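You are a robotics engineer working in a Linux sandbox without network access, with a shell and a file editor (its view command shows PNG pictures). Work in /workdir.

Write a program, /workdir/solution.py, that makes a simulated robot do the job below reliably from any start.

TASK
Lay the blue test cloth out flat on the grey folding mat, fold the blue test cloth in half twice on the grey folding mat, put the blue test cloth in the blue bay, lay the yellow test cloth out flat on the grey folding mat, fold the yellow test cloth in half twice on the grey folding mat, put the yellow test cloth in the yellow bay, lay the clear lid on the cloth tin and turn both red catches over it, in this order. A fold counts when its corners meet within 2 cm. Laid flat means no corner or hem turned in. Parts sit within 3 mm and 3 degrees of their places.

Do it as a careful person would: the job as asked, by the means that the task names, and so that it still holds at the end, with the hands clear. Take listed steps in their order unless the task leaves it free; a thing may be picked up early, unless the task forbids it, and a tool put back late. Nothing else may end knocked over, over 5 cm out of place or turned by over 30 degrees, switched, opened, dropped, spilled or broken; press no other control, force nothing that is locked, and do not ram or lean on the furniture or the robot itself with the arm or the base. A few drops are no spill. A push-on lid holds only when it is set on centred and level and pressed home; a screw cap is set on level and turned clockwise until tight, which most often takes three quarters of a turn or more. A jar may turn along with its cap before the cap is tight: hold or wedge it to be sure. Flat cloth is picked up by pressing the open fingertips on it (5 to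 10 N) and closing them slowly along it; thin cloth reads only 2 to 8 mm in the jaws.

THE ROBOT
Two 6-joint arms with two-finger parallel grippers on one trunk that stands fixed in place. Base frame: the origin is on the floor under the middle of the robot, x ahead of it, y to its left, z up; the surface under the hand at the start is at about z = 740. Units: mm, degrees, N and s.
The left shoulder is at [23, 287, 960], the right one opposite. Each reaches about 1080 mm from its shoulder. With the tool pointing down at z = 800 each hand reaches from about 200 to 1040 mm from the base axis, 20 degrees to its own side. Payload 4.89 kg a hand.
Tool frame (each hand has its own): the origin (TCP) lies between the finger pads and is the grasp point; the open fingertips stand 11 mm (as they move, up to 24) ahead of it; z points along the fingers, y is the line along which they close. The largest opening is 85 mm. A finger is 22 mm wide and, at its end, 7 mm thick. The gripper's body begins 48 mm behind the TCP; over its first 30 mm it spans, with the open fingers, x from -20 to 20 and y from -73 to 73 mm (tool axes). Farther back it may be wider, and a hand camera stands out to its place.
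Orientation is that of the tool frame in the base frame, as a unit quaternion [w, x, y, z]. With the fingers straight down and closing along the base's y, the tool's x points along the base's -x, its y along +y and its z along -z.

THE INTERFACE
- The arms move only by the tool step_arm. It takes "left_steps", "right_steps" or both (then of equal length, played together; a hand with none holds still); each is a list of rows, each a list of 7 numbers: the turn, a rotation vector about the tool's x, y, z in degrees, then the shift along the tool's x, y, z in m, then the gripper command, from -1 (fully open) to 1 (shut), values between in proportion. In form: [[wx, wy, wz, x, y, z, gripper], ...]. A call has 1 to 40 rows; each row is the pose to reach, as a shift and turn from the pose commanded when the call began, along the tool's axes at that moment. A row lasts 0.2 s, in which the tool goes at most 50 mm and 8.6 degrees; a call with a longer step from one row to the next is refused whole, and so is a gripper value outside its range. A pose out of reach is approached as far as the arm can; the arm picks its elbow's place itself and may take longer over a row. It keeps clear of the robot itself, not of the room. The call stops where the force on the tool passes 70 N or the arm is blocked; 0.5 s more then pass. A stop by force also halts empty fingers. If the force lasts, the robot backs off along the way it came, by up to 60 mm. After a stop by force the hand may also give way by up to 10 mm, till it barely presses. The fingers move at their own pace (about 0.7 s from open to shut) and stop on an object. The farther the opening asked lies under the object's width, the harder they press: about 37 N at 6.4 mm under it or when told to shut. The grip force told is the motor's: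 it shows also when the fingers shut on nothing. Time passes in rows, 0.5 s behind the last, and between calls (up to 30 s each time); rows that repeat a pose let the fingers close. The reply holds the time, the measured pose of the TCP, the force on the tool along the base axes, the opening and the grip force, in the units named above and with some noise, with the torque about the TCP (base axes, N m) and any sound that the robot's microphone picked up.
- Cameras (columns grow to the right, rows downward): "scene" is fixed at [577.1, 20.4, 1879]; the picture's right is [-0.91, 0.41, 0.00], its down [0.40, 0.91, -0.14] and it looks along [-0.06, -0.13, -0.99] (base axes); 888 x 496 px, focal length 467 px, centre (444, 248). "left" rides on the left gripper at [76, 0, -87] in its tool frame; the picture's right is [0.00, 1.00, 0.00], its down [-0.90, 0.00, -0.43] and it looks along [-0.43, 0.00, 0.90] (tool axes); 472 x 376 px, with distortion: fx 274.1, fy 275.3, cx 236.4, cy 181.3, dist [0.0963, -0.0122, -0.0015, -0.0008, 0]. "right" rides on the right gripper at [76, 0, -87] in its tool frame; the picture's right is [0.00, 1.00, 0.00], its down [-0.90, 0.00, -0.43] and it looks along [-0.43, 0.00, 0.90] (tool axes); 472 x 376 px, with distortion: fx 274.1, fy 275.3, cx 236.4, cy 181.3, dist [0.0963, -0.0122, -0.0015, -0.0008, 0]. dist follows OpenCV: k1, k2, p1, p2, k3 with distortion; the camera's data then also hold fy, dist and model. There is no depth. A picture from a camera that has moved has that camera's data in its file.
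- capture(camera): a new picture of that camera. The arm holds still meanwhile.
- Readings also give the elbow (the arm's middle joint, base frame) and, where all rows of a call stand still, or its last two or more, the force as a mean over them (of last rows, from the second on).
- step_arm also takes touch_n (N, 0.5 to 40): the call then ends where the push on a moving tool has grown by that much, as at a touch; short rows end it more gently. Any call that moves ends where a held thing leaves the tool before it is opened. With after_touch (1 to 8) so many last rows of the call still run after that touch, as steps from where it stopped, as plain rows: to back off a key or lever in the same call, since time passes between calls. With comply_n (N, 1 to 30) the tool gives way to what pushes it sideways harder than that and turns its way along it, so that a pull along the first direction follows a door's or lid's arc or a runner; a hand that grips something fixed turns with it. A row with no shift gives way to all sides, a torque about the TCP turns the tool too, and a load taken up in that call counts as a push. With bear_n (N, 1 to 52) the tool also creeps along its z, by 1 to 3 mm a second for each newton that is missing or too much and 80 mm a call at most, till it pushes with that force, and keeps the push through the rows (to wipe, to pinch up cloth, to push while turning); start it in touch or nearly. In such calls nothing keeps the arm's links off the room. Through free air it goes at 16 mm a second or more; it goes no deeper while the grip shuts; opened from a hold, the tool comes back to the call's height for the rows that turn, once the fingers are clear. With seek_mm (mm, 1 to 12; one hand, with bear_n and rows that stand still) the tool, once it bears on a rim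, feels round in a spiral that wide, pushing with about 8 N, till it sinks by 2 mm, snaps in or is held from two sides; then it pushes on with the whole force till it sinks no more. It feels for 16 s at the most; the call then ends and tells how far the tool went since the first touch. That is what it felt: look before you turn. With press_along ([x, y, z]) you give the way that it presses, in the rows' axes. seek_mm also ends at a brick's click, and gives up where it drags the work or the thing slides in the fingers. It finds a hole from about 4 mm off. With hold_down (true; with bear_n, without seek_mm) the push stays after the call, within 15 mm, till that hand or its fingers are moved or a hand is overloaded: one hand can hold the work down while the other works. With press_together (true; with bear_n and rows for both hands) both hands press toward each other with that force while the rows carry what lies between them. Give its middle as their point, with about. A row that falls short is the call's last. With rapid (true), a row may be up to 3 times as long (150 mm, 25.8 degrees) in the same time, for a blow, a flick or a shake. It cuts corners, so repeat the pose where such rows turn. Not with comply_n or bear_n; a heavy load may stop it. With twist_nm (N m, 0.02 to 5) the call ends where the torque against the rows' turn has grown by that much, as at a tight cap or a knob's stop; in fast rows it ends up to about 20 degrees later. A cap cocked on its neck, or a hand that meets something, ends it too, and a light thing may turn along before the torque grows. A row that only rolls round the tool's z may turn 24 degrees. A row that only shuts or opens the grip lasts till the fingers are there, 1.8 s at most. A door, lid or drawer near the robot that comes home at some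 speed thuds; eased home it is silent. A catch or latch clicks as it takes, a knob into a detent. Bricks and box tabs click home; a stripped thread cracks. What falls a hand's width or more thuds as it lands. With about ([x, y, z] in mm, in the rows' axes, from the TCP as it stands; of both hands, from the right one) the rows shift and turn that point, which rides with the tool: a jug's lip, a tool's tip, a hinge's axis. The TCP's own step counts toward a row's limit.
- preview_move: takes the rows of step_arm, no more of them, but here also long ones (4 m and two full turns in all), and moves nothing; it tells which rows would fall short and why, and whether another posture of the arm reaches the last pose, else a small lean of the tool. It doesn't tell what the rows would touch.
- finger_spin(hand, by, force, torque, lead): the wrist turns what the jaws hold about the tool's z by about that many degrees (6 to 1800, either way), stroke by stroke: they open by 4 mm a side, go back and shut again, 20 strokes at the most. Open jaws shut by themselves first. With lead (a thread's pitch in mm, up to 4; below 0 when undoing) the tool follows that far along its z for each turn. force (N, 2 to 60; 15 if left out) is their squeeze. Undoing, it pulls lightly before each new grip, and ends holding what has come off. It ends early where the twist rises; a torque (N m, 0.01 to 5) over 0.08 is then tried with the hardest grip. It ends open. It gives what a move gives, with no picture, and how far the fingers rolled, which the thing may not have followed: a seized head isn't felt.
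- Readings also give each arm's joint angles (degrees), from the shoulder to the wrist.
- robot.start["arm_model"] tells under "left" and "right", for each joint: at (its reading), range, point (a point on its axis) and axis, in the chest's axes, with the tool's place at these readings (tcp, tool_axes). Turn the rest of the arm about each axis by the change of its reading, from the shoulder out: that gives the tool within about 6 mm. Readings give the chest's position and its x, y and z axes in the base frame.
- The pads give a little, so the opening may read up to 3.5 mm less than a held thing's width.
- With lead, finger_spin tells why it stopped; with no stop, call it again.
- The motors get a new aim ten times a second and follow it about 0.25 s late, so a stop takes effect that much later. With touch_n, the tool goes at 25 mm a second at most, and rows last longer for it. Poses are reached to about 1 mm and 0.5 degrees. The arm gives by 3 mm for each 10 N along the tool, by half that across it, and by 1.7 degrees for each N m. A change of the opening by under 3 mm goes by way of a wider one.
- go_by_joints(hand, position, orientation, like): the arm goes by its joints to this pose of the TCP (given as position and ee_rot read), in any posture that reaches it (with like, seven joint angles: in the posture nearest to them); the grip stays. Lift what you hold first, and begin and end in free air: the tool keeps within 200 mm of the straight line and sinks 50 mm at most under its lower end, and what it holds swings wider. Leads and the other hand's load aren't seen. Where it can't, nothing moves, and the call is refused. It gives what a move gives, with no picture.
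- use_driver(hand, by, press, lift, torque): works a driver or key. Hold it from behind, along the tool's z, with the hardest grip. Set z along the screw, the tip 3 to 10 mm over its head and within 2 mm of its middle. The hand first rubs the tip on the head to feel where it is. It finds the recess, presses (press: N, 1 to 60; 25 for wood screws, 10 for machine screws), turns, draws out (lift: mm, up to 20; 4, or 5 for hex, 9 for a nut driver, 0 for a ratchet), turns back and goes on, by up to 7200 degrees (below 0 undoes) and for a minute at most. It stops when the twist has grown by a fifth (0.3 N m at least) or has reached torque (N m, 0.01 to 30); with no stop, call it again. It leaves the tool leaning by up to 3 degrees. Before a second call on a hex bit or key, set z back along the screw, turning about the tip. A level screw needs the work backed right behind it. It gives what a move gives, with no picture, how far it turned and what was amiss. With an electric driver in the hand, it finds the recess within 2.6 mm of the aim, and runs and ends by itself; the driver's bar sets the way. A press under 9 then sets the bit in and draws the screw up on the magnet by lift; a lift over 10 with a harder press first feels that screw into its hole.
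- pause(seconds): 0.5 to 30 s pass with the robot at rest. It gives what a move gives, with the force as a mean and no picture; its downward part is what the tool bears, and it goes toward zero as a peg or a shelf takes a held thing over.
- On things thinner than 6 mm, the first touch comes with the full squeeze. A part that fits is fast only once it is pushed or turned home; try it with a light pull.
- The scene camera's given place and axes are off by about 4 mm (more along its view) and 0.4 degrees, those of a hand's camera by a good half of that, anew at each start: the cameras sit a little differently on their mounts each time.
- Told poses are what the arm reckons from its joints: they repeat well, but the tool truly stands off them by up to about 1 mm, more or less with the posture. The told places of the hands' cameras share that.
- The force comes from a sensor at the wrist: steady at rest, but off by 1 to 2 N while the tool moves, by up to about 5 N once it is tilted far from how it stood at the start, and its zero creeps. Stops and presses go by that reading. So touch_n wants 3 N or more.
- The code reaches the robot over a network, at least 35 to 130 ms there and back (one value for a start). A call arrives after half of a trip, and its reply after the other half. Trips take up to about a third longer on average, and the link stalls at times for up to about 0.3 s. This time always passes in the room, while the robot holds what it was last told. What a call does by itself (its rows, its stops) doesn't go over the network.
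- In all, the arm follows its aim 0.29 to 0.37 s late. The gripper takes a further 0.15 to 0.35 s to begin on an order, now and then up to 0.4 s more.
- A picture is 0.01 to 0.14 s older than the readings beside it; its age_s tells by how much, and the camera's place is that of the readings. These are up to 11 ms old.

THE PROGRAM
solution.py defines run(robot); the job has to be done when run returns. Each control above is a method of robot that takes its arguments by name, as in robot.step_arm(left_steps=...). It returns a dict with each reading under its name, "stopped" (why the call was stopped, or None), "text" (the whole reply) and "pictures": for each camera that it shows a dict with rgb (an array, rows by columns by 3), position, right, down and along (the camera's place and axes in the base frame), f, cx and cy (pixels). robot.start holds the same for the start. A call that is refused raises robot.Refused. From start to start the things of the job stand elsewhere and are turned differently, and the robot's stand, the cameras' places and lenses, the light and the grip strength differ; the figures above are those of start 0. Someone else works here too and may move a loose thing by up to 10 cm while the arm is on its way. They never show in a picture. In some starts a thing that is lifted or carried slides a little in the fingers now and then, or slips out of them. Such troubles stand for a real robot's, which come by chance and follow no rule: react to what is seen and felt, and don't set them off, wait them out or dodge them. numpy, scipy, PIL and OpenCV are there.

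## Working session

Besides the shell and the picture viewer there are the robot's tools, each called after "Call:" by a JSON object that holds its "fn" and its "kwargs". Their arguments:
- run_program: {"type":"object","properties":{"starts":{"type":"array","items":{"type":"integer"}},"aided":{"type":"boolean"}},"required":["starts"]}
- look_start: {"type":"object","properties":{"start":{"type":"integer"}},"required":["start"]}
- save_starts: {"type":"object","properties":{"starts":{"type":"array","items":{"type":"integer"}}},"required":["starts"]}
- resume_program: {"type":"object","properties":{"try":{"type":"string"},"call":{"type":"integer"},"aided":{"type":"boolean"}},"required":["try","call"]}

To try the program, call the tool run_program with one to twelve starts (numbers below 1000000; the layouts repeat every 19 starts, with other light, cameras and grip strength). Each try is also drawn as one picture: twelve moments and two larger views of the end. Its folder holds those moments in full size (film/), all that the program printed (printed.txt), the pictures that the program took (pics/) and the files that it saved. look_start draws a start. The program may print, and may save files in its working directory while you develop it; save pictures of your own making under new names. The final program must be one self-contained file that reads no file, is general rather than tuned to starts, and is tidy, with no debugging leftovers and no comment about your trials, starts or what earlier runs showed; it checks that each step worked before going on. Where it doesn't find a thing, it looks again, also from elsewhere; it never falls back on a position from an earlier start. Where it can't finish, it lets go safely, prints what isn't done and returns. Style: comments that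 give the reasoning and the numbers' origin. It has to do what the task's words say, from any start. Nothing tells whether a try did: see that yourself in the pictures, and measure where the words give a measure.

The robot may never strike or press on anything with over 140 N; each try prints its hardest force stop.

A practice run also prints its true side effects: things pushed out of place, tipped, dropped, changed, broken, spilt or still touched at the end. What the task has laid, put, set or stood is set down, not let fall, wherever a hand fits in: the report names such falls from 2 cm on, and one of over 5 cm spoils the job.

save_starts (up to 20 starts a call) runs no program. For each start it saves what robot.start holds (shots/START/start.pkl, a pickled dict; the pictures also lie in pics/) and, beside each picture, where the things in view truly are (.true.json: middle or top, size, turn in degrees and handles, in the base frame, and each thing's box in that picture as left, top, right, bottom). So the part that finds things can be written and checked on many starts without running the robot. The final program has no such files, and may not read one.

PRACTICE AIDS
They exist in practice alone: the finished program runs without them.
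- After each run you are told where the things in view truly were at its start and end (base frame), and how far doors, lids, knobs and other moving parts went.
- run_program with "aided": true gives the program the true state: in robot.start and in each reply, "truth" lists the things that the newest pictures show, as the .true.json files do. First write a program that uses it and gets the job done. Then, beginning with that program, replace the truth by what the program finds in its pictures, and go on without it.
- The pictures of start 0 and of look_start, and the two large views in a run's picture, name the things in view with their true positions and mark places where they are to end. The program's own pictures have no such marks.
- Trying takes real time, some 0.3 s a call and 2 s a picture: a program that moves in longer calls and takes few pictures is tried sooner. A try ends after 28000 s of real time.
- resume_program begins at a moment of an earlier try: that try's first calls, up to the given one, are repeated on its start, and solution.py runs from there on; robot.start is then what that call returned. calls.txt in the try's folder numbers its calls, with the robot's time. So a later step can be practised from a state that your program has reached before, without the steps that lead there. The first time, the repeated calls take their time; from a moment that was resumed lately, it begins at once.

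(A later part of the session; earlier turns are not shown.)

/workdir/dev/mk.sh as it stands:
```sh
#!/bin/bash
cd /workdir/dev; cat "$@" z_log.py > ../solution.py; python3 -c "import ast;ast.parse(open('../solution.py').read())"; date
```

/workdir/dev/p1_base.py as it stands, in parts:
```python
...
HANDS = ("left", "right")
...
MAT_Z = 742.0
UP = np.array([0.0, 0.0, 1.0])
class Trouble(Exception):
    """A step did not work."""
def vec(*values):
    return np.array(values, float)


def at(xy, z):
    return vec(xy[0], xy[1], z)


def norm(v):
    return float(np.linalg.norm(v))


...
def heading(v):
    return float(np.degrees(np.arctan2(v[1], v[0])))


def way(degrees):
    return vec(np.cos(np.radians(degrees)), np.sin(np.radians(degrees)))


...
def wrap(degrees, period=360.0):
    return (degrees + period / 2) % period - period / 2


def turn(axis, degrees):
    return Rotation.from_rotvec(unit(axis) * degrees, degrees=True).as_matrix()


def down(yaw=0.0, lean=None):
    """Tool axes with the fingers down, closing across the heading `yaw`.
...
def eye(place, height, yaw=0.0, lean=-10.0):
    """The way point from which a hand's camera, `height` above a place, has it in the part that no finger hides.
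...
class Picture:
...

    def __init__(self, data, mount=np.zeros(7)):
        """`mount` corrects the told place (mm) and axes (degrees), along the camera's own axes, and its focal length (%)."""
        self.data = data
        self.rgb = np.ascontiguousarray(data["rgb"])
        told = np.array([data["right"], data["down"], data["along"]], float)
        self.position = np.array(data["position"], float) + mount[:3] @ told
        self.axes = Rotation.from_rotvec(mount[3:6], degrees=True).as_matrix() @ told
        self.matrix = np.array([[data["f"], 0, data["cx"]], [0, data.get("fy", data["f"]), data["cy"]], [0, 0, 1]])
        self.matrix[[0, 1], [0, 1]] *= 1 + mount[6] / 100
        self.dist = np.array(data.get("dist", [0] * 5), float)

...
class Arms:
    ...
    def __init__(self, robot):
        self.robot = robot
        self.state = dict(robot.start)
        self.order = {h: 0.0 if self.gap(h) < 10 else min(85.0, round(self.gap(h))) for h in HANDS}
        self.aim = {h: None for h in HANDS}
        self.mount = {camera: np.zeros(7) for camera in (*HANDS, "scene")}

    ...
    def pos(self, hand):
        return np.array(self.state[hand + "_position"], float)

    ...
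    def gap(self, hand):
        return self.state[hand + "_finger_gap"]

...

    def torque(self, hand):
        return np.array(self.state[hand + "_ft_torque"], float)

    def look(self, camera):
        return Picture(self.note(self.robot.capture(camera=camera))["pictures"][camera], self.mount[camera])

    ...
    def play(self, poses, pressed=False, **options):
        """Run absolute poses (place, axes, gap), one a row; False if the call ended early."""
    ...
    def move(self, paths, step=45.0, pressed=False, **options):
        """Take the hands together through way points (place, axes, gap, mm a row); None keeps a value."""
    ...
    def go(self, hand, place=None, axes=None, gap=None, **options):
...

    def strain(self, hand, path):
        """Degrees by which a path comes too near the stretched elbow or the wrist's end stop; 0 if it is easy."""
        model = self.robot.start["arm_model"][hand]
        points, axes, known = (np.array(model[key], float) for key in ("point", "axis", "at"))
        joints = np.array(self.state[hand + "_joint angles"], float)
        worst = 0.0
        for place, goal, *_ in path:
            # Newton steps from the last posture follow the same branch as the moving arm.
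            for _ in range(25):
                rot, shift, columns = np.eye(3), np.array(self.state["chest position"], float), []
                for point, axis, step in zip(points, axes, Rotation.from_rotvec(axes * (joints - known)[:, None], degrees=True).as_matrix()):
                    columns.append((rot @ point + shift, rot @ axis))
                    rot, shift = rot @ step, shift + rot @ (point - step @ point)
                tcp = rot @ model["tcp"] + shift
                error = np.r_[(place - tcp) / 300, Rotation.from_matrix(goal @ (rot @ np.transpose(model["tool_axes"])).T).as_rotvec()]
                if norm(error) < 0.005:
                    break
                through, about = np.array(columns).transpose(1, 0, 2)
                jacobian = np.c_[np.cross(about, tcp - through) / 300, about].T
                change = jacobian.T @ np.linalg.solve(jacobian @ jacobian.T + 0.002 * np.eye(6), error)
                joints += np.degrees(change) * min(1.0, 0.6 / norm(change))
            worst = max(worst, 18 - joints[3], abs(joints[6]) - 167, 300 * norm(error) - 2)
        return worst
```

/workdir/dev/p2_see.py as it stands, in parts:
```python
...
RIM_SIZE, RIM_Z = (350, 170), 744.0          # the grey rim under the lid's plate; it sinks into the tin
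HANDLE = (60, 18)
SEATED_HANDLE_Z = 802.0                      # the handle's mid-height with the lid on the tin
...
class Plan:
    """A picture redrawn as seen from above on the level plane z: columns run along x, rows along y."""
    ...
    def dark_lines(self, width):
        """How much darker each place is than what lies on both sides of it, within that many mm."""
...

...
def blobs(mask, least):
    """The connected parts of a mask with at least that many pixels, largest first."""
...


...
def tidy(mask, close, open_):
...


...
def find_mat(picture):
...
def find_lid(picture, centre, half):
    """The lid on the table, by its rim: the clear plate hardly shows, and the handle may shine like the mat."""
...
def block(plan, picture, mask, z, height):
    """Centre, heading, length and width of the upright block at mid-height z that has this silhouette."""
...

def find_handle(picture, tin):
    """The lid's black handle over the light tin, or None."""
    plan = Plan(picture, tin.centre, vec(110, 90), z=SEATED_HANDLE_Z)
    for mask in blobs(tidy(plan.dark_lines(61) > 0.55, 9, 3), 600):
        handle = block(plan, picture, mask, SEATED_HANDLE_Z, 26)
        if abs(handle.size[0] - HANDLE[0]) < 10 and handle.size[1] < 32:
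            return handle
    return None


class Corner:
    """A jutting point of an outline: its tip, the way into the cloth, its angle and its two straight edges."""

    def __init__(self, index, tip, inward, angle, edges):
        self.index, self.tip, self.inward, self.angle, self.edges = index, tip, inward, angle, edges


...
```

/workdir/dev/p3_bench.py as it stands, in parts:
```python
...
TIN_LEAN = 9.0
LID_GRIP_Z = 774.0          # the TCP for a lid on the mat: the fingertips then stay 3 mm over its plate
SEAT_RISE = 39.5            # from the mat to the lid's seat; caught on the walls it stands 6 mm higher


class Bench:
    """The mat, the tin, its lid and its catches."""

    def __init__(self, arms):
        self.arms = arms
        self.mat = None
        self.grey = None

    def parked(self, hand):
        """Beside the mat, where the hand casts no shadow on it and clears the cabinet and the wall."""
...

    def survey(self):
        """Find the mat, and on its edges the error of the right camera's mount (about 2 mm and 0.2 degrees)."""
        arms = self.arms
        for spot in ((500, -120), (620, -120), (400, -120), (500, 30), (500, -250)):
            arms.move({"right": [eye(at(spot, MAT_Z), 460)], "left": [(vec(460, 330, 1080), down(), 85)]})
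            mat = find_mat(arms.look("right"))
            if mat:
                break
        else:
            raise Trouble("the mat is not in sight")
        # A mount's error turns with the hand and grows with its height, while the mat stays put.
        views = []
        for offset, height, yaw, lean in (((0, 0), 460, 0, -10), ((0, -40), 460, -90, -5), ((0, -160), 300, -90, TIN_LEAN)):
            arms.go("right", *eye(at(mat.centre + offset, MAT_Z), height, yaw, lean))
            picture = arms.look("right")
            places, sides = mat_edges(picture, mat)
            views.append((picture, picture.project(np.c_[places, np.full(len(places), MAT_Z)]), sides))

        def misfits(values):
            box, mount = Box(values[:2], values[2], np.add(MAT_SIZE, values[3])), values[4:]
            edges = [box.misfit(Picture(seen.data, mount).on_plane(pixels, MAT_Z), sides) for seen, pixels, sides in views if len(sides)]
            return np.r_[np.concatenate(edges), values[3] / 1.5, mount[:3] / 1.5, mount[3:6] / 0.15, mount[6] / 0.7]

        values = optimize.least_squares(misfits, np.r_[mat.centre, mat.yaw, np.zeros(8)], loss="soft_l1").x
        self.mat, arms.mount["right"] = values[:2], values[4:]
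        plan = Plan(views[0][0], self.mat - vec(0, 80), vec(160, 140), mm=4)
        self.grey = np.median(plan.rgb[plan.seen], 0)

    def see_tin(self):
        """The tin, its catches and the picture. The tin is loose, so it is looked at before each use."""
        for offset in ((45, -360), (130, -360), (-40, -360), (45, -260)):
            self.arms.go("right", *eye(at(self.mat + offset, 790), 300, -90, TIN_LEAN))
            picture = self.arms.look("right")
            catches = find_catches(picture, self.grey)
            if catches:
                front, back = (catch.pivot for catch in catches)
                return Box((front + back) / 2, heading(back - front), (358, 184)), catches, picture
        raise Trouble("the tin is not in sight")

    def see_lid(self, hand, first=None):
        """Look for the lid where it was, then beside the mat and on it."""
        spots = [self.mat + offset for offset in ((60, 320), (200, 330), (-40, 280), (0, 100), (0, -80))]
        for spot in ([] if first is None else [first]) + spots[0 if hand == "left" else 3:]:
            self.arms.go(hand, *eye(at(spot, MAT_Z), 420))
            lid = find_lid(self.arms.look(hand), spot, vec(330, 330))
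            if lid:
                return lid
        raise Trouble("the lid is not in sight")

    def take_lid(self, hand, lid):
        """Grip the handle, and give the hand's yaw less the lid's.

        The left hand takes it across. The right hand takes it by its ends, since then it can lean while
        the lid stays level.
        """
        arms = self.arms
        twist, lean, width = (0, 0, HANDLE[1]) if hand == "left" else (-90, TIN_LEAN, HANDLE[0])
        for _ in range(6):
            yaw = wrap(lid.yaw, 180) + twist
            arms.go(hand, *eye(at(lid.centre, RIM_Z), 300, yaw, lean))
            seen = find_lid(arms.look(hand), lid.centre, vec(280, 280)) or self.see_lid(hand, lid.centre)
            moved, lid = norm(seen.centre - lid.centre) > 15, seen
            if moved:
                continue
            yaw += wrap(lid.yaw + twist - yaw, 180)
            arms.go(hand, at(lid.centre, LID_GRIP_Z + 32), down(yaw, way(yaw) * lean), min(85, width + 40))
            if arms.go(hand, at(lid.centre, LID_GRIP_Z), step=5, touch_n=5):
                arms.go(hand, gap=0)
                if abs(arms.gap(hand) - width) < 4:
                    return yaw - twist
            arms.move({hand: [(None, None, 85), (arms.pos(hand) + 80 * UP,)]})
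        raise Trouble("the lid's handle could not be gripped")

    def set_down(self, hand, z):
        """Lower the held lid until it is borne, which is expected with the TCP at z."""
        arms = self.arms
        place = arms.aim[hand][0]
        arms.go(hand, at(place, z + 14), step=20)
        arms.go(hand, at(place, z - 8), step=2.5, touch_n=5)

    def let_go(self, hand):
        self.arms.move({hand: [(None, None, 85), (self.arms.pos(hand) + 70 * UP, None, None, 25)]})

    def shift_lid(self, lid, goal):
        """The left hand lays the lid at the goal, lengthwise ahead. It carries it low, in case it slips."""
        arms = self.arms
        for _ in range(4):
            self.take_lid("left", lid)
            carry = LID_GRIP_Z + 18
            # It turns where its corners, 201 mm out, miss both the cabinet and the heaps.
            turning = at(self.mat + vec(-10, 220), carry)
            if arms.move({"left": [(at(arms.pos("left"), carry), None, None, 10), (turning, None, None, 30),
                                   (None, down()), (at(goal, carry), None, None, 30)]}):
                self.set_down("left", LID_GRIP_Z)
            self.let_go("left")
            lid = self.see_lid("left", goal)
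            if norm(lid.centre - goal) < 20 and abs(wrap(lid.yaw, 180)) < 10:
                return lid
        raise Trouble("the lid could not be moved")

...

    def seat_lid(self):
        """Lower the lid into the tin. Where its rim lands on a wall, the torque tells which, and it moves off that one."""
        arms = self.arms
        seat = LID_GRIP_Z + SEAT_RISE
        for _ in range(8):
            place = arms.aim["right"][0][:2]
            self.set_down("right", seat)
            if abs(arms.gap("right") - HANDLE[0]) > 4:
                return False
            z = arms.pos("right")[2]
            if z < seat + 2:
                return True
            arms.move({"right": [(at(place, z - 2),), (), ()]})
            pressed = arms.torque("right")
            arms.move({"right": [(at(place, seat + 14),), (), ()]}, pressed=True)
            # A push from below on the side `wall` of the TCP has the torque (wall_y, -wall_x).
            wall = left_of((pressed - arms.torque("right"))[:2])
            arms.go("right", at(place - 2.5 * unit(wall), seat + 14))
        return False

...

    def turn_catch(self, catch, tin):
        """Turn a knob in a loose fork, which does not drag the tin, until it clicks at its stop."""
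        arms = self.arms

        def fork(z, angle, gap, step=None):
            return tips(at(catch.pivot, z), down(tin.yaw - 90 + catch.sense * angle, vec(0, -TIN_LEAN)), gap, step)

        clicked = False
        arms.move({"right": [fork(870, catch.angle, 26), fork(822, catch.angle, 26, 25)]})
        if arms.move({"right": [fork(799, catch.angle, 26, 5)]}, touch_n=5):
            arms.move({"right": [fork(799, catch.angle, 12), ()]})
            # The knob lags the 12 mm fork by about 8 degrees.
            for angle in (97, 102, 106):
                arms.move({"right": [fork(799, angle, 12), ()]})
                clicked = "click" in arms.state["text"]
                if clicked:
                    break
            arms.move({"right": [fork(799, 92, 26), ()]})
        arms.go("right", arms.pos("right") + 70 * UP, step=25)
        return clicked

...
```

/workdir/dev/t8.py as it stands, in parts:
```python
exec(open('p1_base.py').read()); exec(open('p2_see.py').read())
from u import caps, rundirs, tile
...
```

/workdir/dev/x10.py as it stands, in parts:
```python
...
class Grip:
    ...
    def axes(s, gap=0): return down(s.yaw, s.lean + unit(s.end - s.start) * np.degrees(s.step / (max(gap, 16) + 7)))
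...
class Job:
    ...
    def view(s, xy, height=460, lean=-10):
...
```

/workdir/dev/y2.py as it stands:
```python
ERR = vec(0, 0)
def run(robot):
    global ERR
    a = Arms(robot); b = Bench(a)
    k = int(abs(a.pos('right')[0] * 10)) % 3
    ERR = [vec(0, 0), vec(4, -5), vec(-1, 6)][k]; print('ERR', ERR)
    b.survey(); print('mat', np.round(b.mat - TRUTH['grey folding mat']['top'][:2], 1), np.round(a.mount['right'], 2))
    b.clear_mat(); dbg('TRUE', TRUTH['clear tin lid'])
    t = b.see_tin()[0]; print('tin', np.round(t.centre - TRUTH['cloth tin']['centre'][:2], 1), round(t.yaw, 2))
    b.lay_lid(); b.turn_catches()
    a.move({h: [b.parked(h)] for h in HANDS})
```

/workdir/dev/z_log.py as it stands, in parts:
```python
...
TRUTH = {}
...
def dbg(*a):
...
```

```bash
cd /workdir/dev; python3 - <<'EOF'
s=open('p1_base.py').read()
s=s.replace('mount=np.zeros(7)):','mount=np.zeros(6)):').replace(", along the camera's own axes, and its focal length (%).",", both along the camera's own axes.")
s=s.replace("from_rotvec(mount[3:6], degrees","from_rotvec(mount[3:], degrees").replace('        self.matrix[[0, 1], [0, 1]] *= 1 + mount[6] / 100\n','').replace('np.zeros(7) for camera in (*HANDS, "scene")','np.zeros(6) for camera in (*HANDS, "scene")')
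s=s.replace('''    def torque(self, hand):
        return np.array(self.state[hand + "_ft_torque"], float)

''','')
s=s.replace('''    def strain(self''','''    def view(self, hand, pose, **others):
        """Go to a pose and look. A picture may be 0.14 s older than its pose, so the hand first comes to rest."""
        self.move({hand: [pose, (), ()], **{other: [point] for other, point in others.items()}})
        return self.look(hand)

    def strain(self''')
open('p1_base.py','w').write(s)
s=open('p2_see.py').read()
a=s.index('def find_handle'); b=s.index('class Corner:')
s=s[:a]+'''def find_handles(picture):
    """Black bars of the size of the lid's handle, placed as if the lid lay on the tin."""
    plan = Plan(picture, picture.position[:2] - vec(0, 160), vec(300, 230), z=SEATED_HANDLE_Z, mm=1.0)
    bars = [block(plan, picture, mask, SEATED_HANDLE_Z, 26) for mask in blobs(tidy(plan.dark_lines(45) > 0.5, 9, 3), 500)]
    return [bar for bar in bars if 45 < bar.size[0] < 72 and bar.size[1] < 36]


def locate_handle(first, second):
    """The middle of the handle in space and its heading, from two pictures; None if they show none."""
    for one in find_handles(first):
        for two in find_handles(second):
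            rays = [at(bar.centre, SEATED_HANDLE_Z) - seen.position for bar, seen in ((one, first), (two, second))]
            lengths = np.linalg.lstsq(np.c_[rays[0], -rays[1]], second.position - first.position, rcond=None)[0]
            ends = [seen.position + length * ray for seen, length, ray in zip((first, second), lengths, rays)]
            if norm(ends[0] - ends[1]) < 5 and 752 < ends[0][2] < 845:
                return (ends[0] + ends[1]) / 2, one.yaw + wrap(two.yaw - one.yaw, 180) / 2
    return None


'''+s[b:]
open('p2_see.py','w').write(s)
s=open('p3_bench.py').read()
s=s.replace("mount[3:6] / 0.15, mount[6] / 0.7]","mount[3:] / 0.15]").replace('np.zeros(8)], loss','np.zeros(7)], loss')
s=s.replace('''            arms.move({"right": [eye(at(spot, MAT_Z), 460)], "left": [(vec(460, 330, 1080), down(), 85)]})
            mat = find_mat(arms.look("right"))''','''            mat = find_mat(arms.view("right", eye(at(spot, MAT_Z), 460), left=(vec(460, 330, 1080), down(), 85)))''')
s=s.replace('''            arms.go("right", *eye(at(mat.centre + offset, MAT_Z), height, yaw, lean))
            picture = arms.look("right")''','''            picture = arms.view("right", eye(at(mat.centre + offset, MAT_Z), height, yaw, lean))''')
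s=s.replace('''            self.arms.go("right", *eye(at(self.mat + offset, 790), 300, -90, TIN_LEAN))
            picture = self.arms.look("right")''','''            picture = self.arms.view("right", eye(at(self.mat + offset, 790), 300, -90, TIN_LEAN))''')
s=s.replace('''            self.arms.go(hand, *eye(at(spot, MAT_Z), 420))
            lid = find_lid(self.arms.look(hand), spot, vec(330, 330))''','''            lid = find_lid(self.arms.view(hand, eye(at(spot, MAT_Z), 420)), spot, vec(330, 330))''')
a=s.index('    def take_lid'); b=s.index('    def set_down')
s=s[:a]+'''    def grip_handle(self, hand, place, yaw):
        """Grip the handle that has this heading, with the TCP at this place.

        The left hand takes it across. The right hand takes it by its ends, since then it can lean while
        the lid stays level.
        """
        arms = self.arms
        width = HANDLE[1] if hand == "left" else HANDLE[0]
        arms.go(hand, place + 32 * UP, lid_axes(hand, yaw), min(85, width + 40))
        arms.go(hand, place, step=5, touch_n=5)
        if arms.pos(hand)[2] < place[2] + 4:
            arms.go(hand, gap=0)
            if abs(arms.gap(hand) - width) < 4:
                return True
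        self.let_go(hand)
        return False

    def take_lid(self, hand, lid):
        """Pick the lid from the table, after a last look in case it was moved."""
        for _ in range(6):
            yaw = wrap(lid.yaw, 180)
            pose = eye(at(lid.centre, RIM_Z), 300, *((yaw, 0) if hand == "left" else (yaw - 90, TIN_LEAN)))
            seen = find_lid(self.arms.view(hand, pose), lid.centre, vec(280, 280)) or self.see_lid(hand, lid.centre)
            moved, lid = norm(seen.centre - lid.centre) > 15, seen
            if not moved and self.grip_handle(hand, at(lid.centre, LID_GRIP_Z), yaw + wrap(lid.yaw - yaw, 180)):
                return
        raise Trouble("the lid's handle could not be gripped")

'''+s[b:]
s=s.replace('''class Bench:''','''def lid_axes(hand, yaw):
    """The tool's axes for holding a lid whose length has this heading."""
    return down(yaw) if hand == "left" else down(yaw - 90, way(yaw - 90) * TIN_LEAN)


class Bench:''')
a=s.index('    def set_down'); b=s.index('    def let_go')
s=s[:a]+'''    def set_down(self, hand, place):
        """Lower the held lid until it is borne, which is expected with the TCP at this place."""
        if self.arms.go(hand, place + 12 * UP, step=20):
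            self.arms.go(hand, place - 8 * UP, step=2.5, touch_n=5)

'''+s[b:]
s=s.replace('self.set_down("left", LID_GRIP_Z)','self.set_down("left", at(goal, LID_GRIP_Z))')
a=s.index('    def seat_lid'); b=s.index('    def turn_catch(')
s=s[:a]+'''    def seat_lid(self, tin):
        """Lower the lid onto the tin. Its rim has 2 mm of play; if it lands on a wall, places round about are tried."""
        arms = self.arms
        seat = LID_GRIP_Z + SEAT_RISE
        for offset in ((0, 0), (0, 2.5), (0, -2.5), (2.5, 0), (-2.5, 0)):
            self.set_down("right", at(tin.centre + offset + ERR, seat))
            if abs(arms.gap("right") - HANDLE[0]) > 4:
                return False
            if arms.pos("right")[2] < seat + 1.5:
                return True
            arms.go("right", at(arms.pos("right"), seat + 12))
        self.set_down("right", at(tin.centre, seat))
        return False

    def retrieve_lid(self, goal):
        """Bring back to the mat a lid that slipped out or lies askew on the tin, at whatever height and tilt."""
        arms = self.arms
        for offset in ((45, -280), (45, -360), (20, -120), (45, -280), (45, -200)):
            found = locate_handle(*(arms.view("right", eye(at(self.mat + offset + vec(x, 0), 790), 340, -90, TIN_LEAN)) for x in (-70, 70)))
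            # On the mat the handle's middle is at z = 763; 3 mm more spare the fingertips a tilted plate.
            if found and self.grip_handle("right", found[0] + (LID_GRIP_Z - 760) * UP, found[1]):
                high = max(LID_HIGH_Z, arms.pos("right")[2] + 25)
                if arms.move({"right": [(at(arms.pos("right"), high), None, None, 15), (at(goal, high), lid_axes("right", 0), None, 35)]}):
                    self.set_down("right", at(goal, LID_GRIP_Z + 3))
                    self.let_go("right")
                    break
                self.let_go("right")
        return self.see_lid("right", goal)

    def lay_lid(self):
        """Only the left hand reaches the lid and only the right one the tin, so it changes hands on the mat."""
        arms = self.arms
        meeting = self.mat + vec(10, 0)
        arms.go("right", *self.parked("right"))
        lid = self.shift_lid(self.see_lid("left"), meeting)
        arms.go("left", *self.parked("left"))
        for _ in range(5):
            tin = self.see_tin()[0]
            self.take_lid("right", lid)
            low, beside = LID_GRIP_Z + 18, tin.centre + vec(0, 215)
            seated = arms.move({"right": [(at(arms.pos("right"), low), None, None, 10), (at(beside, low), lid_axes("right", tin.yaw), None, 30),
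                                          (at(beside, LID_HIGH_Z), None, None, 25), (at(tin.centre, LID_HIGH_Z), None, None, 35)]}) and self.seat_lid(tin)
            self.let_go("right")
            if seated:
                tin, _, picture = self.see_tin()
                dbg('HANDLE', *[bar.centre - tin.centre for bar in find_handles(picture)], np.array(TRUTH['clear tin lid']['centre']) - TRUTH['cloth tin']['centre'])
                if any(norm(bar.centre - tin.centre) < 4.5 for bar in find_handles(picture)):
                    return
            ERR[:] = 0
            lid = self.retrieve_lid(meeting)
        raise Trouble("the lid does not seat")

'''+s[b:]
s=s.replace('SEAT_RISE = 39.5            # from the mat to the lid\'s seat; caught on the walls it stands 6 mm higher','LID_HIGH_Z = LID_GRIP_Z + 80   # the rim then passes 10 mm over the knobs\nSEAT_RISE = 39.5            # from the mat to the lid\'s seat; caught on a wall it stands 3 to 8 mm higher')
open('p3_bench.py','w').write(s)
EOF
sed -i 's/ERR = \[vec(0, 0), vec(4, -5), vec(-1, 6)\]\[k\]/ERR = [vec(0, 0), vec(0, -3.5), vec(-1, 9)][k]/' y2.py; ./mk.sh p1_base.py p2_see.py p3_bench.py y2.py
```

```text
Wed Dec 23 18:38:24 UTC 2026
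```

Call:
{"fn": "run_program", "kwargs": {"starts": [13,14,10,7], "aided": true}}

```text
start 13: the program ran to its end; ended at 313 s after 184 calls; force stops 0; side effects: none; picture: runs/038_start13/film.png
truly, at the start (base frame, mm): blue test cloth middle [887.0, 69.0, 755.0], its own corners [[797.0, 79.0, 741.0], [808.0, -7.0, 741.0], [912.0, -24.0, 741.0], [1024.0, 121.0, 742.0]], 36% lying open; grey folding mat top [545.0, -82.0, 742.0], turned -90.0 degrees; blue bay top [500.0, -442.0, 744.0], turned -90.0 degrees; yellow test cloth middle [919.0, -206.0, 761.0], its own corners [[910.0, -151.0, 754.0], [866.0, -249.0, 741.0], [972.0, -317.0, 741.0], [994.0, -158.0, 741.0]], 25% lying open; yellow bay top [680.0, -442.0, 744.0], turned -90.0 degrees; clear tin lid middle [562.0, 241.0, 758.0], turned 90.0 degrees; cloth tin middle [590.0, -442.0, 765.0], turned -90.0 degrees; front turn catch middle [398.0, -438.0, 800.0], turned to -0.0 degrees (shut 0.0, open 90.0); back turn catch middle [782.0, -438.0, 800.0], turned to 0.0 degrees (shut 0.0, open 90.0)
truly, at the end (base frame, mm): blue test cloth middle [887.0, 69.0, 755.0], its own corners [[797.0, 79.0, 741.0], [808.0, -7.0, 741.0], [912.0, -24.0, 741.0], [1024.0, 121.0, 742.0]], 36% lying open; grey folding mat top [545.0, -82.0, 742.0], turned -90.0 degrees; blue bay top [501.0, -442.0, 744.0], turned -90.0 degrees; yellow test cloth middle [919.0, -206.0, 761.0], its own corners [[910.0, -151.0, 754.0], [866.0, -249.0, 741.0], [972.0, -317.0, 741.0], [994.0, -158.0, 741.0]], 25% lying open; yellow bay top [681.0, -442.0, 744.0], turned -90.0 degrees; clear tin lid middle [592.0, -442.0, 798.0], turned 90.0 degrees; front turn catch middle [403.0, -442.0, 800.0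], turned to 90.0 degrees (shut 0.0, open 90.0); cloth tin middle [591.0, -442.0, 765.0], turned -90.0 degrees; back turn catch middle [778.0, -442.0, 800.0], turned to 90.0 degrees (shut 0.0, open 90.0)
truly, parts that move: front turn catch turns from 0 (shut) to 90 (open) degrees: -0 at the start, -0 to 90 on the way, 90 at the end; back turn catch turns from 0 (shut) to 90 (open) degrees: 0 at the start, 0 to 90 on the way, 90 at the end
ERR [0. 0.]
mat [ 0.6 -0. ] [ 0.61 -1.36  4.52  0.28  0.06 -0.15]
tin [ 1.2 -0.2] 0.25

start 14: the program ran to its end; ended at 248 s after 137 calls; force stops 0; side effects: none; picture: runs/038_start14/film.png
truly, at the start (base frame, mm): blue test cloth middle [809.0, 57.0, 754.0], its own corners [[713.0, 61.0, 741.0], [683.0, 14.0, 741.0], [858.0, -65.0, 764.0], [896.0, 132.0, 745.0]], 40% lying open; grey folding mat top [495.0, -82.0, 742.0], turned -90.0 degrees; blue bay top [450.0, -442.0, 744.0], turned -90.0 degrees; yellow test cloth middle [839.0, -202.0, 754.0], its own corners [[796.0, -133.0, 753.0], [770.0, -228.0, 748.0], [889.0, -316.0, 742.0], [905.0, -159.0, 741.0]], 32% lying open; yellow bay top [630.0, -442.0, 744.0], turned -90.0 degrees; clear tin lid middle [683.0, 293.0, 757.0], turned 90.0 degrees; back turn catch middle [732.0, -438.0, 800.0], turned to 0.0 degrees (shut 0.0, open 90.0); cloth tin middle [540.0, -442.0, 765.0], turned -90.0 degrees; front turn catch middle [348.0, -438.0, 800.0], turned to -0.0 degrees (shut 0.0, open 90.0)
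truly, at the end (base frame, mm): blue test cloth middle [809.0, 57.0, 754.0], its own corners [[713.0, 61.0, 741.0], [683.0, 14.0, 741.0], [858.0, -65.0, 764.0], [896.0, 132.0, 745.0]], 40% lying open; grey folding mat top [495.0, -82.0, 742.0], turned -90.0 degrees; blue bay top [449.0, -442.0, 744.0], turned -90.0 degrees; yellow test cloth middle [839.0, -202.0, 754.0], its own corners [[796.0, -133.0, 753.0], [770.0, -228.0, 748.0], [889.0, -316.0, 742.0], [905.0, -159.0, 741.0]], 32% lying open; yellow bay top [629.0, -442.0, 744.0], turned -90.0 degrees; clear tin lid middle [539.0, -443.0, 798.0], turned 90.0 degrees; front turn catch middle [352.0, -442.0, 800.0], turned to 90.0 degrees (shut 0.0, open 90.0); cloth tin middle [539.0, -442.0, 765.0], turned -90.0 degrees; back turn catch middle [727.0, -442.0, 800.0], turned to 90.0 degrees (shut 0.0, open 90.0)
truly, parts that move: back turn catch turns from 0 (shut) to 90 (open) degrees: 0 at the start, 0 to 90 on the way, 90 at the end; front turn catch turns from 0 (shut) to 90 (open) degrees: -0 at the start, -0 to 90 on the way, 90 at the end
ERR [ 0.  -3.5]
mat [-1.2 -1.1] [-1.4  -3.64  5.46  0.22 -0.12  0.16]
tin [-1.  -1.5] 0.04

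start 10: the program ran to its end; ended at 191 s after 112 calls; force stops 0; side effects: none; picture: runs/038_start10/film.png
truly, at the start (base frame, mm): blue test cloth middle [809.0, 7.0, 754.0], its own corners [[713.0, 11.0, 741.0], [683.0, -36.0, 741.0], [858.0, -115.0, 764.0], [896.0, 82.0, 745.0]], 40% lying open; grey folding mat top [495.0, -132.0, 742.0], turned -90.0 degrees; blue bay top [450.0, -492.0, 744.0], turned -90.0 degrees; yellow test cloth middle [851.0, -303.0, 755.0], its own corners [[837.0, -253.0, 740.0], [784.0, -328.0, 752.0], [892.0, -421.0, 741.0], [931.0, -278.0, 741.0]], 28% lying open; yellow bay top [630.0, -492.0, 744.0], turned -90.0 degrees; clear tin lid middle [507.0, 126.0, 759.0], turned -166.0 degrees; cloth tin middle [540.0, -492.0, 765.0], turned -90.0 degrees; back turn catch middle [732.0, -488.0, 800.0], turned to 0.0 degrees (shut 0.0, open 90.0); front turn catch middle [348.0, -488.0, 800.0], turned to -0.0 degrees (shut 0.0, open 90.0)
truly, at the end (base frame, mm): blue test cloth middle [809.0, 7.0, 754.0], its own corners [[713.0, 11.0, 741.0], [683.0, -36.0, 741.0], [858.0, -115.0, 764.0], [896.0, 82.0, 745.0]], 40% lying open; grey folding mat top [495.0, -132.0, 742.0], turned -90.0 degrees; blue bay top [450.0, -492.0, 744.0], turned -90.0 degrees; yellow test cloth middle [851.0, -303.0, 755.0], its own corners [[837.0, -253.0, 740.0], [784.0, -328.0, 752.0], [892.0, -421.0, 741.0], [931.0, -278.0, 741.0]], 28% lying open; yellow bay top [630.0, -492.0, 744.0], turned -90.0 degrees; clear tin lid middle [541.0, -493.0, 798.0], turned -90.0 degrees; front turn catch middle [353.0, -492.0, 800.0], turned to 90.0 degrees (shut 0.0, open 90.0); cloth tin middle [540.0, -492.0, 765.0],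 turned -90.0 degrees; back turn catch middle [728.0, -492.0, 800.0], turned to 90.0 degrees (shut 0.0, open 90.0)
truly, parts that move: back turn catch turns from 0 (shut) to 90 (open) degrees: 0 at the start, 0 to 90 on the way, 90 at the end; front turn catch turns from 0 (shut) to 90 (open) degrees: -0 at the start, -0 to 90 on the way, 90 at the end
ERR [-1.  9.]
mat [ 1.1 -1.9] [ 0.23 -0.48  5.07  0.21  0.08 -0.08]
tin [ 1.  -2.3] -0.0

start 7: the program ran to its end; ended at 286 s after 163 calls; force stops 0; side effects: none; picture: runs/038_start7/film.png
truly, at the start (base frame, mm): blue test cloth middle [849.0, 50.0, 756.0], its own corners [[763.0, 72.0, 741.0], [780.0, 2.0, 741.0], [875.0, -48.0, 741.0], [972.0, 54.0, 747.0]], 31% lying open; grey folding mat top [495.0, -82.0, 742.0], turned -90.0 degrees; blue bay top [450.0, -442.0, 744.0], turned -90.0 degrees; yellow test cloth middle [864.0, -249.0, 758.0], its own corners [[855.0, -185.0, 740.0], [789.0, -264.0, 754.0], [903.0, -365.0, 741.0], [942.0, -220.0, 741.0]], 30% lying open; yellow bay top [630.0, -442.0, 744.0], turned -90.0 degrees; clear tin lid middle [509.0, 184.0, 759.0], turned -165.0 degrees; back turn catch middle [732.0, -438.0, 800.0], turned to 0.0 degrees (shut 0.0, open 90.0); cloth tin middle [540.0, -442.0, 765.0], turned -90.0 degrees; front turn catch middle [348.0, -438.0, 800.0], turned to -0.0 degrees (shut 0.0, open 90.0)
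truly, at the end (base frame, mm): blue test cloth middle [849.0, 50.0, 756.0], its own corners [[763.0, 72.0, 741.0], [780.0, 2.0, 741.0], [875.0, -48.0, 741.0], [972.0, 54.0, 747.0]], 31% lying open; grey folding mat top [495.0, -82.0, 742.0], turned -90.0 degrees; blue bay top [450.0, -441.0, 744.0], turned -90.0 degrees; yellow test cloth middle [864.0, -249.0, 758.0], its own corners [[855.0, -185.0, 740.0], [789.0, -264.0, 754.0], [903.0, -365.0, 741.0], [942.0, -220.0, 741.0]], 30% lying open; yellow bay top [630.0, -442.0, 744.0], turned -90.0 degrees; clear tin lid middle [540.0, -442.0, 798.0], turned -90.0 degrees; front turn catch middle [352.0, -441.0, 800.0], turned to 90.0 degrees (shut 0.0, open 90.0); cloth tin middle [540.0, -442.0, 765.0], turned -90.0 degrees; back turn catch middle [727.0, -442.0, 800.0], turned to 90.0 degrees (shut 0.0, open 90.0)
truly, parts that move: back turn catch turns from 0 (shut) to 90 (open) degrees: 0 at the start, 0 to 90 on the way, 90 at the end; front turn catch turns from 0 (shut) to 90 (open) degrees: -0 at the start, -0 to 90 on the way, 90 at the end
ERR [-1.  9.]
mat [-0.5  0.8] [-1.41 -0.78  0.09  0.1   0.14  0.02]
tin [-0.4  0.3] -0.02
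```

```bash
cd /workdir/dev; for d in ../runs/038*; do echo $d; grep -E "HANDLE|left the tool|leant|reach" $d/log.txt | cut -c1-170;  grep -E "touch_n.* r:.*g(59|60)" $d/log.txt | sed 's/.*r:\[//; s/\].*//' | tr '\n' ';'; echo; done
```

```text
../runs/038_start10
HANDLE [0.6, -0.9] [1.0, 0.0, 33.0]
540.5, -485.7, 816.0;541.0, -482.6, 816.5;540.0, -488.2, 816.2;540.8, -484.7, 816.0;538.0, -485.0, 820.2;540.4, -494.3, 814.7;506.3, -133.5, 782.0;541.9, -493.5, 818.1;541.2, -491.9, 812.5;
../runs/038_start13
HANDLE [0.3, -1.1] [1.0, -1.0, 33.0]
591.4, -442.1, 818.9;591.6, -439.5, 819.5;591.4, -444.8, 818.7;594.3, -441.7, 818.6;589.1, -442.1, 818.0;591.2, -441.9, 816.3;555.2, -82.2, 779.8;590.3, -441.8, 822.1;591.1, -440.4, 817.8;592.0, -445.4, 823.3;592.8, -442.9, 823.8;587.7, -442.9, 824.0;591.6, -442.1, 821.5;555.7, -81.8, 779.0;591.3, -442.0, 816.2;591.8, -440.0, 815.8;591.8, -445.3, 816.3;595.4, -442.1, 819.7;589.9, -442.7, 816.3;592.1, -442.4, 816.2;555.8, -82.4, 778.7;592.0, -442.5, 816.5;592.0, -439.9, 816.9;591.8, -445.3, 812.9;
../runs/038_start14
HANDLE [-0.6, -1.7] [0.0, -1.0, 33.0]
539.7, -447.1, 818.6;539.4, -444.8, 816.9;539.3, -449.5, 816.8;540.9, -447.1, 816.9;536.5, -446.9, 820.1;539.3, -443.9, 817.0;504.1, -84.0, 781.4;538.5, -442.8, 816.9;538.3, -441.1, 815.4;538.4, -444.9, 817.0;540.6, -443.3, 818.6;535.9, -442.3, 818.9;538.7, -443.0, 818.2;504.3, -83.2, 781.2;539.0, -443.1, 813.3;
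../runs/038_start7
[74 181s t=127.7] step_arm 14  r:[518.1, -221.8, 853.7] F[0.1, -0.7, -0.1] T[0.07, 0.01] g0.0/31.3 STOP stopped in row 12 (right hand): the held thing left the tool; the 
HANDLE [-0.4, -0.7] [0.0, 0.0, 33.0]
538.8, -431.6, 819.3;539.4, -430.0, 819.1;539.5, -434.2, 818.6;541.0, -432.2, 818.0;536.5, -432.4, 820.5;539.9, -441.8, 822.2;505.3, -81.3, 786.3;540.6, -442.1, 823.5;540.1, -438.8, 818.2;540.1, -444.4, 823.5;541.9, -440.6, 824.0;538.1, -441.5, 824.1;539.7, -441.9, 823.8;505.2, -81.6, 781.7;540.0, -441.6, 812.9;
```

```bash
cd /workdir/dev; python3 - <<'EOF'
s=open('p3_bench.py').read()
a=s.index('    def seat_lid'); b=s.index('    def retrieve_lid')
s=s[:a]+'''    def seat_lid(self, tin):
        """Put the lid in corner first, since its rim has only 1 mm of play.

        The tilted lid dips one corner well inside the walls and slides into the tin's corner. As it is
        levelled, the walls guide the rim like the blades of scissors, and the loose tin gives a little.
        """
        arms = self.arms
        seat = at(tin.centre + ERR, LID_GRIP_Z + SEAT_RISE)
        frame = turn(UP, tin.yaw)
        corner = frame @ vec(-178, 90, WALL_Z - seat[2])

        def pose(shift, pitch, roll, step=None):
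            tilt = turn(frame[:, 1], -pitch) @ turn(frame[:, 0], -roll)
            return seat + corner + frame @ shift - tilt @ corner, tilt @ lid_axes("right", tin.yaw), None, step

        # The far end must still miss its knob, 9 mm off. Sideways, a second try allows for a slide in the fingers.
        for spare in (5, 11):
            inside, home = vec(4.5, -spare, 1.5), vec(-2.5, spare - 2, 1.5)
            if arms.move({"right": [pose(inside + 12 * UP, 2, 3, 20), (), pose(inside, 2, 3, 4), (), pose(home, 2, 3, 3),
                                    pose(home, 2, 1.5), pose(home, 2, 0), pose(home, 1.3, 0), pose(home, 0.6, 0), pose(home, 0, 0)]}):
                arms.go("right", *pose(home - vec(-1.5, 1, 8), 0, 0, 2), touch_n=5) if False else arms.move({"right": [pose(home - vec(-1.5, 1, 9), 0, 0, 2)]}, touch_n=5)
            if abs(arms.gap("right") - HANDLE[0]) > 4:
                return False
            if arms.pos("right")[2] < seat[2] + 1.5:
                return True
            arms.go("right", arms.pos("right") + 14 * UP)
        self.set_down("right", seat)
        return False

'''.replace('arms.go("right", *pose(home - vec(-1.5, 1, 8), 0, 0, 2), touch_n=5) if False else ','')+s[b:]
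s=s.replace("LID_HIGH_Z = ","WALL_Z = 787.0              # the top of the tin's walls\nLID_HIGH_Z = ")
open('p3_bench.py','w').write(s)
EOF
sed -i 's/vec(0, -3.5), vec(-1, 9)/vec(0, 0), vec(-1, 2.5)/; s/b.clear_mat(); dbg.*//; s/; b.turn_catches()//' y2.py; ./mk.sh p1_base.py p2_see.py p3_bench.py y2.py
```

```text
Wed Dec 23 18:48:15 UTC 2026
```

Call:
{"fn": "run_program", "kwargs": {"starts": [13,14,10,7], "aided": true}}

```text
start 13: the program ran to its end; ended at 69 s after 39 calls; force stops 0; side effects: none; picture: runs/039_start13/film.png
truly, at the start (base frame, mm): blue test cloth middle [887.0, 69.0, 755.0], its own corners [[797.0, 79.0, 741.0], [808.0, -7.0, 741.0], [912.0, -24.0, 741.0], [1024.0, 121.0, 742.0]], 36% lying open; grey folding mat top [545.0, -82.0, 742.0], turned -90.0 degrees; blue bay top [500.0, -442.0, 744.0], turned -90.0 degrees; yellow test cloth middle [919.0, -206.0, 761.0], its own corners [[910.0, -151.0, 754.0], [866.0, -249.0, 741.0], [972.0, -317.0, 741.0], [994.0, -158.0, 741.0]], 25% lying open; yellow bay top [680.0, -442.0, 744.0], turned -90.0 degrees; clear tin lid middle [562.0, 241.0, 758.0], turned 90.0 degrees; cloth tin middle [590.0, -442.0, 765.0], turned -90.0 degrees; front turn catch middle [398.0, -438.0, 800.0], turned to -0.0 degrees (shut 0.0, open 90.0); back turn catch middle [782.0, -438.0, 800.0], turned to 0.0 degrees (shut 0.0, open 90.0)
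truly, at the end (base frame, mm): blue test cloth middle [887.0, 69.0, 755.0], its own corners [[797.0, 79.0, 741.0], [808.0, -7.0, 741.0], [912.0, -24.0, 741.0], [1024.0, 121.0, 742.0]], 36% lying open; grey folding mat top [545.0, -82.0, 742.0], turned -90.0 degrees; blue bay top [500.0, -442.0, 744.0], turned -90.0 degrees; yellow test cloth middle [919.0, -206.0, 761.0], its own corners [[910.0, -151.0, 754.0], [866.0, -249.0, 741.0], [972.0, -317.0, 741.0], [994.0, -158.0, 741.0]], 25% lying open; yellow bay top [680.0, -442.0, 744.0], turned -90.0 degrees; clear tin lid middle [589.0, -442.0, 798.0], turned 90.0 degrees; front turn catch middle [398.0, -438.0, 800.0], turned to 0.0 degrees (shut 0.0, open 90.0); cloth tin middle [590.0, -442.0, 765.0], turned -90.0 degrees; back turn catch middle [782.0, -437.0, 800.0], turned to 0.0 degrees (shut 0.0, open 90.0)
truly, parts that move: front turn catch turns from 0 (shut) to 90 (open) degrees: -0 at the start, -0 to -0 on the way, 0 at the end; back turn catch turns from 0 (shut) to 90 (open) degrees: 0 at the start, 0 to 0 on the way, 0 at the end
ERR [0. 0.]
mat [ 0.6 -0.1] [ 0.74 -1.11  4.52  0.26  0.07 -0.12]
tin [ 1.2 -0.4] 0.2

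start 14: the program ran to its end; ended at 74 s after 39 calls; force stops 0; side effects: none; picture: runs/039_start14/film.png
truly, at the start (base frame, mm): blue test cloth middle [809.0, 57.0, 754.0], its own corners [[713.0, 61.0, 741.0], [683.0, 14.0, 741.0], [858.0, -65.0, 764.0], [896.0, 132.0, 745.0]], 40% lying open; grey folding mat top [495.0, -82.0, 742.0], turned -90.0 degrees; blue bay top [450.0, -442.0, 744.0], turned -90.0 degrees; yellow test cloth middle [839.0, -202.0, 754.0], its own corners [[796.0, -133.0, 753.0], [770.0, -228.0, 748.0], [889.0, -316.0, 742.0], [905.0, -159.0, 741.0]], 32% lying open; yellow bay top [630.0, -442.0, 744.0], turned -90.0 degrees; clear tin lid middle [683.0, 293.0, 757.0], turned 90.0 degrees; back turn catch middle [732.0, -438.0, 800.0], turned to 0.0 degrees (shut 0.0, open 90.0); cloth tin middle [540.0, -442.0, 765.0], turned -90.0 degrees; front turn catch middle [348.0, -438.0, 800.0], turned to -0.0 degrees (shut 0.0, open 90.0)
truly, at the end (base frame, mm): blue test cloth middle [809.0, 57.0, 754.0], its own corners [[713.0, 61.0, 741.0], [683.0, 14.0, 741.0], [858.0, -65.0, 764.0], [896.0, 132.0, 745.0]], 40% lying open; grey folding mat top [495.0, -82.0, 742.0], turned -90.0 degrees; blue bay top [449.0, -442.0, 744.0], turned -90.0 degrees; yellow test cloth middle [839.0, -202.0, 754.0], its own corners [[796.0, -133.0, 753.0], [770.0, -228.0, 748.0], [889.0, -316.0, 742.0], [905.0, -159.0, 741.0]], 32% lying open; yellow bay top [629.0, -442.0, 744.0], turned -90.0 degrees; clear tin lid middle [538.0, -441.0, 798.0], turned 90.0 degrees; front turn catch middle [347.0, -438.0, 800.0], turned to 0.0 degrees (shut 0.0, open 90.0); cloth tin middle [539.0, -442.0, 765.0], turned -90.0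 degrees; back turn catch middle [731.0, -437.0, 800.0], turned to 0.0 degrees (shut 0.0, open 90.0)
truly, parts that move: back turn catch turns from 0 (shut) to 90 (open) degrees: 0 at the start, 0 to 0 on the way, 0 at the end; front turn catch turns from 0 (shut) to 90 (open) degrees: -0 at the start, -0 to -0 on the way, 0 at the end
ERR [0. 0.]
mat [-1.1 -0.9] [-1.24 -3.76  5.32  0.26 -0.11  0.15]
tin [-1.  -1.4] 0.08

start 10: the program ran to its end; ended at 77 s after 41 calls; force stops 0; side effects: none; picture: runs/039_start10/film.png
truly, at the start (base frame, mm): blue test cloth middle [809.0, 7.0, 754.0], its own corners [[713.0, 11.0, 741.0], [683.0, -36.0, 741.0], [858.0, -115.0, 764.0], [896.0, 82.0, 745.0]], 40% lying open; grey folding mat top [495.0, -132.0, 742.0], turned -90.0 degrees; blue bay top [450.0, -492.0, 744.0], turned -90.0 degrees; yellow test cloth middle [851.0, -303.0, 755.0], its own corners [[837.0, -253.0, 740.0], [784.0, -328.0, 752.0], [892.0, -421.0, 741.0], [931.0, -278.0, 741.0]], 28% lying open; yellow bay top [630.0, -492.0, 744.0], turned -90.0 degrees; clear tin lid middle [507.0, 126.0, 759.0], turned -166.0 degrees; cloth tin middle [540.0, -492.0, 765.0], turned -90.0 degrees; back turn catch middle [732.0, -488.0, 800.0], turned to 0.0 degrees (shut 0.0, open 90.0); front turn catch middle [348.0, -488.0, 800.0], turned to -0.0 degrees (shut 0.0, open 90.0)
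truly, at the end (base frame, mm): blue test cloth middle [809.0, 7.0, 754.0], its own corners [[713.0, 11.0, 741.0], [683.0, -36.0, 741.0], [858.0, -115.0, 764.0], [896.0, 82.0, 745.0]], 40% lying open; grey folding mat top [495.0, -132.0, 742.0], turned -90.0 degrees; blue bay top [449.0, -489.0, 744.0], turned -90.0 degrees; yellow test cloth middle [851.0, -303.0, 755.0], its own corners [[837.0, -253.0, 740.0], [784.0, -328.0, 752.0], [892.0, -421.0, 741.0], [931.0, -278.0, 741.0]], 28% lying open; yellow bay top [629.0, -490.0, 744.0], turned -90.0 degrees; clear tin lid middle [539.0, -488.0, 798.0], turned -90.0 degrees; front turn catch middle [347.0, -484.0, 800.0], turned to 0.0 degrees (shut 0.0, open 90.0); cloth tin middle [539.0, -489.0, 765.0], turned -90.0 degrees; back turn catch middle [731.0, -486.0, 800.0], turned to 0.0 degrees (shut 0.0, open 90.0)
truly, parts that move: back turn catch turns from 0 (shut) to 90 (open) degrees: 0 at the start, 0 to 0 on the way, 0 at the end; front turn catch turns from 0 (shut) to 90 (open) degrees: -0 at the start, -0 to -0 on the way, 0 at the end
ERR [-1.   2.5]
mat [ 1.  -1.9] [ 0.32 -0.53  5.07  0.21  0.09 -0.08]
tin [ 1.2 -2.4] -0.01

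start 7: the program ran to its end; ended at 75 s after 39 calls; force stops 0; side effects: none; picture: runs/039_start7/film.png
truly, at the start (base frame, mm): blue test cloth middle [849.0, 50.0, 756.0], its own corners [[763.0, 72.0, 741.0], [780.0, 2.0, 741.0], [875.0, -48.0, 741.0], [972.0, 54.0, 747.0]], 31% lying open; grey folding mat top [495.0, -82.0, 742.0], turned -90.0 degrees; blue bay top [450.0, -442.0, 744.0], turned -90.0 degrees; yellow test cloth middle [864.0, -249.0, 758.0], its own corners [[855.0, -185.0, 740.0], [789.0, -264.0, 754.0], [903.0, -365.0, 741.0], [942.0, -220.0, 741.0]], 30% lying open; yellow bay top [630.0, -442.0, 744.0], turned -90.0 degrees; clear tin lid middle [509.0, 184.0, 759.0], turned -165.0 degrees; back turn catch middle [732.0, -438.0, 800.0], turned to 0.0 degrees (shut 0.0, open 90.0); cloth tin middle [540.0, -442.0, 765.0], turned -90.0 degrees; front turn catch middle [348.0, -438.0, 800.0], turned to -0.0 degrees (shut 0.0, open 90.0)
truly, at the end (base frame, mm): blue test cloth middle [849.0, 50.0, 756.0], its own corners [[763.0, 72.0, 741.0], [780.0, 2.0, 741.0], [875.0, -48.0, 741.0], [972.0, 54.0, 747.0]], 31% lying open; grey folding mat top [495.0, -82.0, 742.0], turned -90.0 degrees; blue bay top [449.0, -441.0, 744.0], turned -90.0 degrees; yellow test cloth middle [864.0, -249.0, 758.0], its own corners [[855.0, -185.0, 740.0], [789.0, -264.0, 754.0], [903.0, -365.0, 741.0], [942.0, -220.0, 741.0]], 30% lying open; yellow bay top [629.0, -441.0, 744.0], turned -90.0 degrees; clear tin lid middle [538.0, -440.0, 798.0], turned -90.0 degrees; front turn catch middle [347.0, -437.0, 800.0], turned to 0.0 degrees (shut 0.0, open 90.0); cloth tin middle [539.0, -441.0, 765.0], turned -90.0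 degrees; back turn catch middle [731.0, -437.0, 800.0], turned to 0.0 degrees (shut 0.0, open 90.0)
truly, parts that move: back turn catch turns from 0 (shut) to 90 (open) degrees: 0 at the start, 0 to 0 on the way, 0 at the end; front turn catch turns from 0 (shut) to 90 (open) degrees: -0 at the start, -0 to -0 on the way, 0 at the end
ERR [-1.   2.5]
mat [-0.5  0.8] [-1.29 -0.93 -0.    0.1   0.15  0.05]
tin [-0.2  0.7] -0.05
```

```bash
cd /workdir/dev; for d in ../runs/039*; do echo $d; grep -E "HANDLE|left the tool|leant|reach" $d/log.txt | cut -c1-170;  grep -B1 -E "touch_n.* r:.*g(59|60)" $d/log.txt | grep r: | sed 's/.*r:\[//; s/ g.*//' | head -8; echo; done
```

```text
../runs/039_start10
HANDLE [-1.0, 0.6] [0.0, 1.0, 33.0]
538.5, -490.4, 815.9] F[-0.5, -5.5, -0.7] T[-0.06, 0.07]
539.3, -490.1, 813.3] F[0.2, -2.1, -2.3] T[-0.09, 0.01]

../runs/039_start13
HANDLE [-0.8, -0.6] [156.1, 66.8] [-1.0, 0.0, 33.0]
589.5, -439.1, 815.1] F[4.1, -1.1, -2.5] T[0.02, -0.22]
589.4, -439.3, 812.9] F[0.9, -0.8, -2.0] T[0.08, -0.12]

../runs/039_start14
HANDLE [-1.0, -0.3] [156.5, 65.3] [-1.0, 1.0, 33.0]
537.2, -439.8, 816.2] F[3.6, 0.5, -0.6] T[0.01, 0.37]
537.5, -440.1, 814.9] F[3.5, 0.6, -4.0] T[-0.14, -0.18]

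../runs/039_start7
HANDLE [-1.2, 0.4] [-1.0, 1.0, 33.0]
537.5, -436.0, 816.7] F[2.4, -4.4, -0.9] T[0.05, 0.07]
537.5, -436.2, 813.0] F[1.5, -2.0, -3.5] T[-0.11, -0.21]
```

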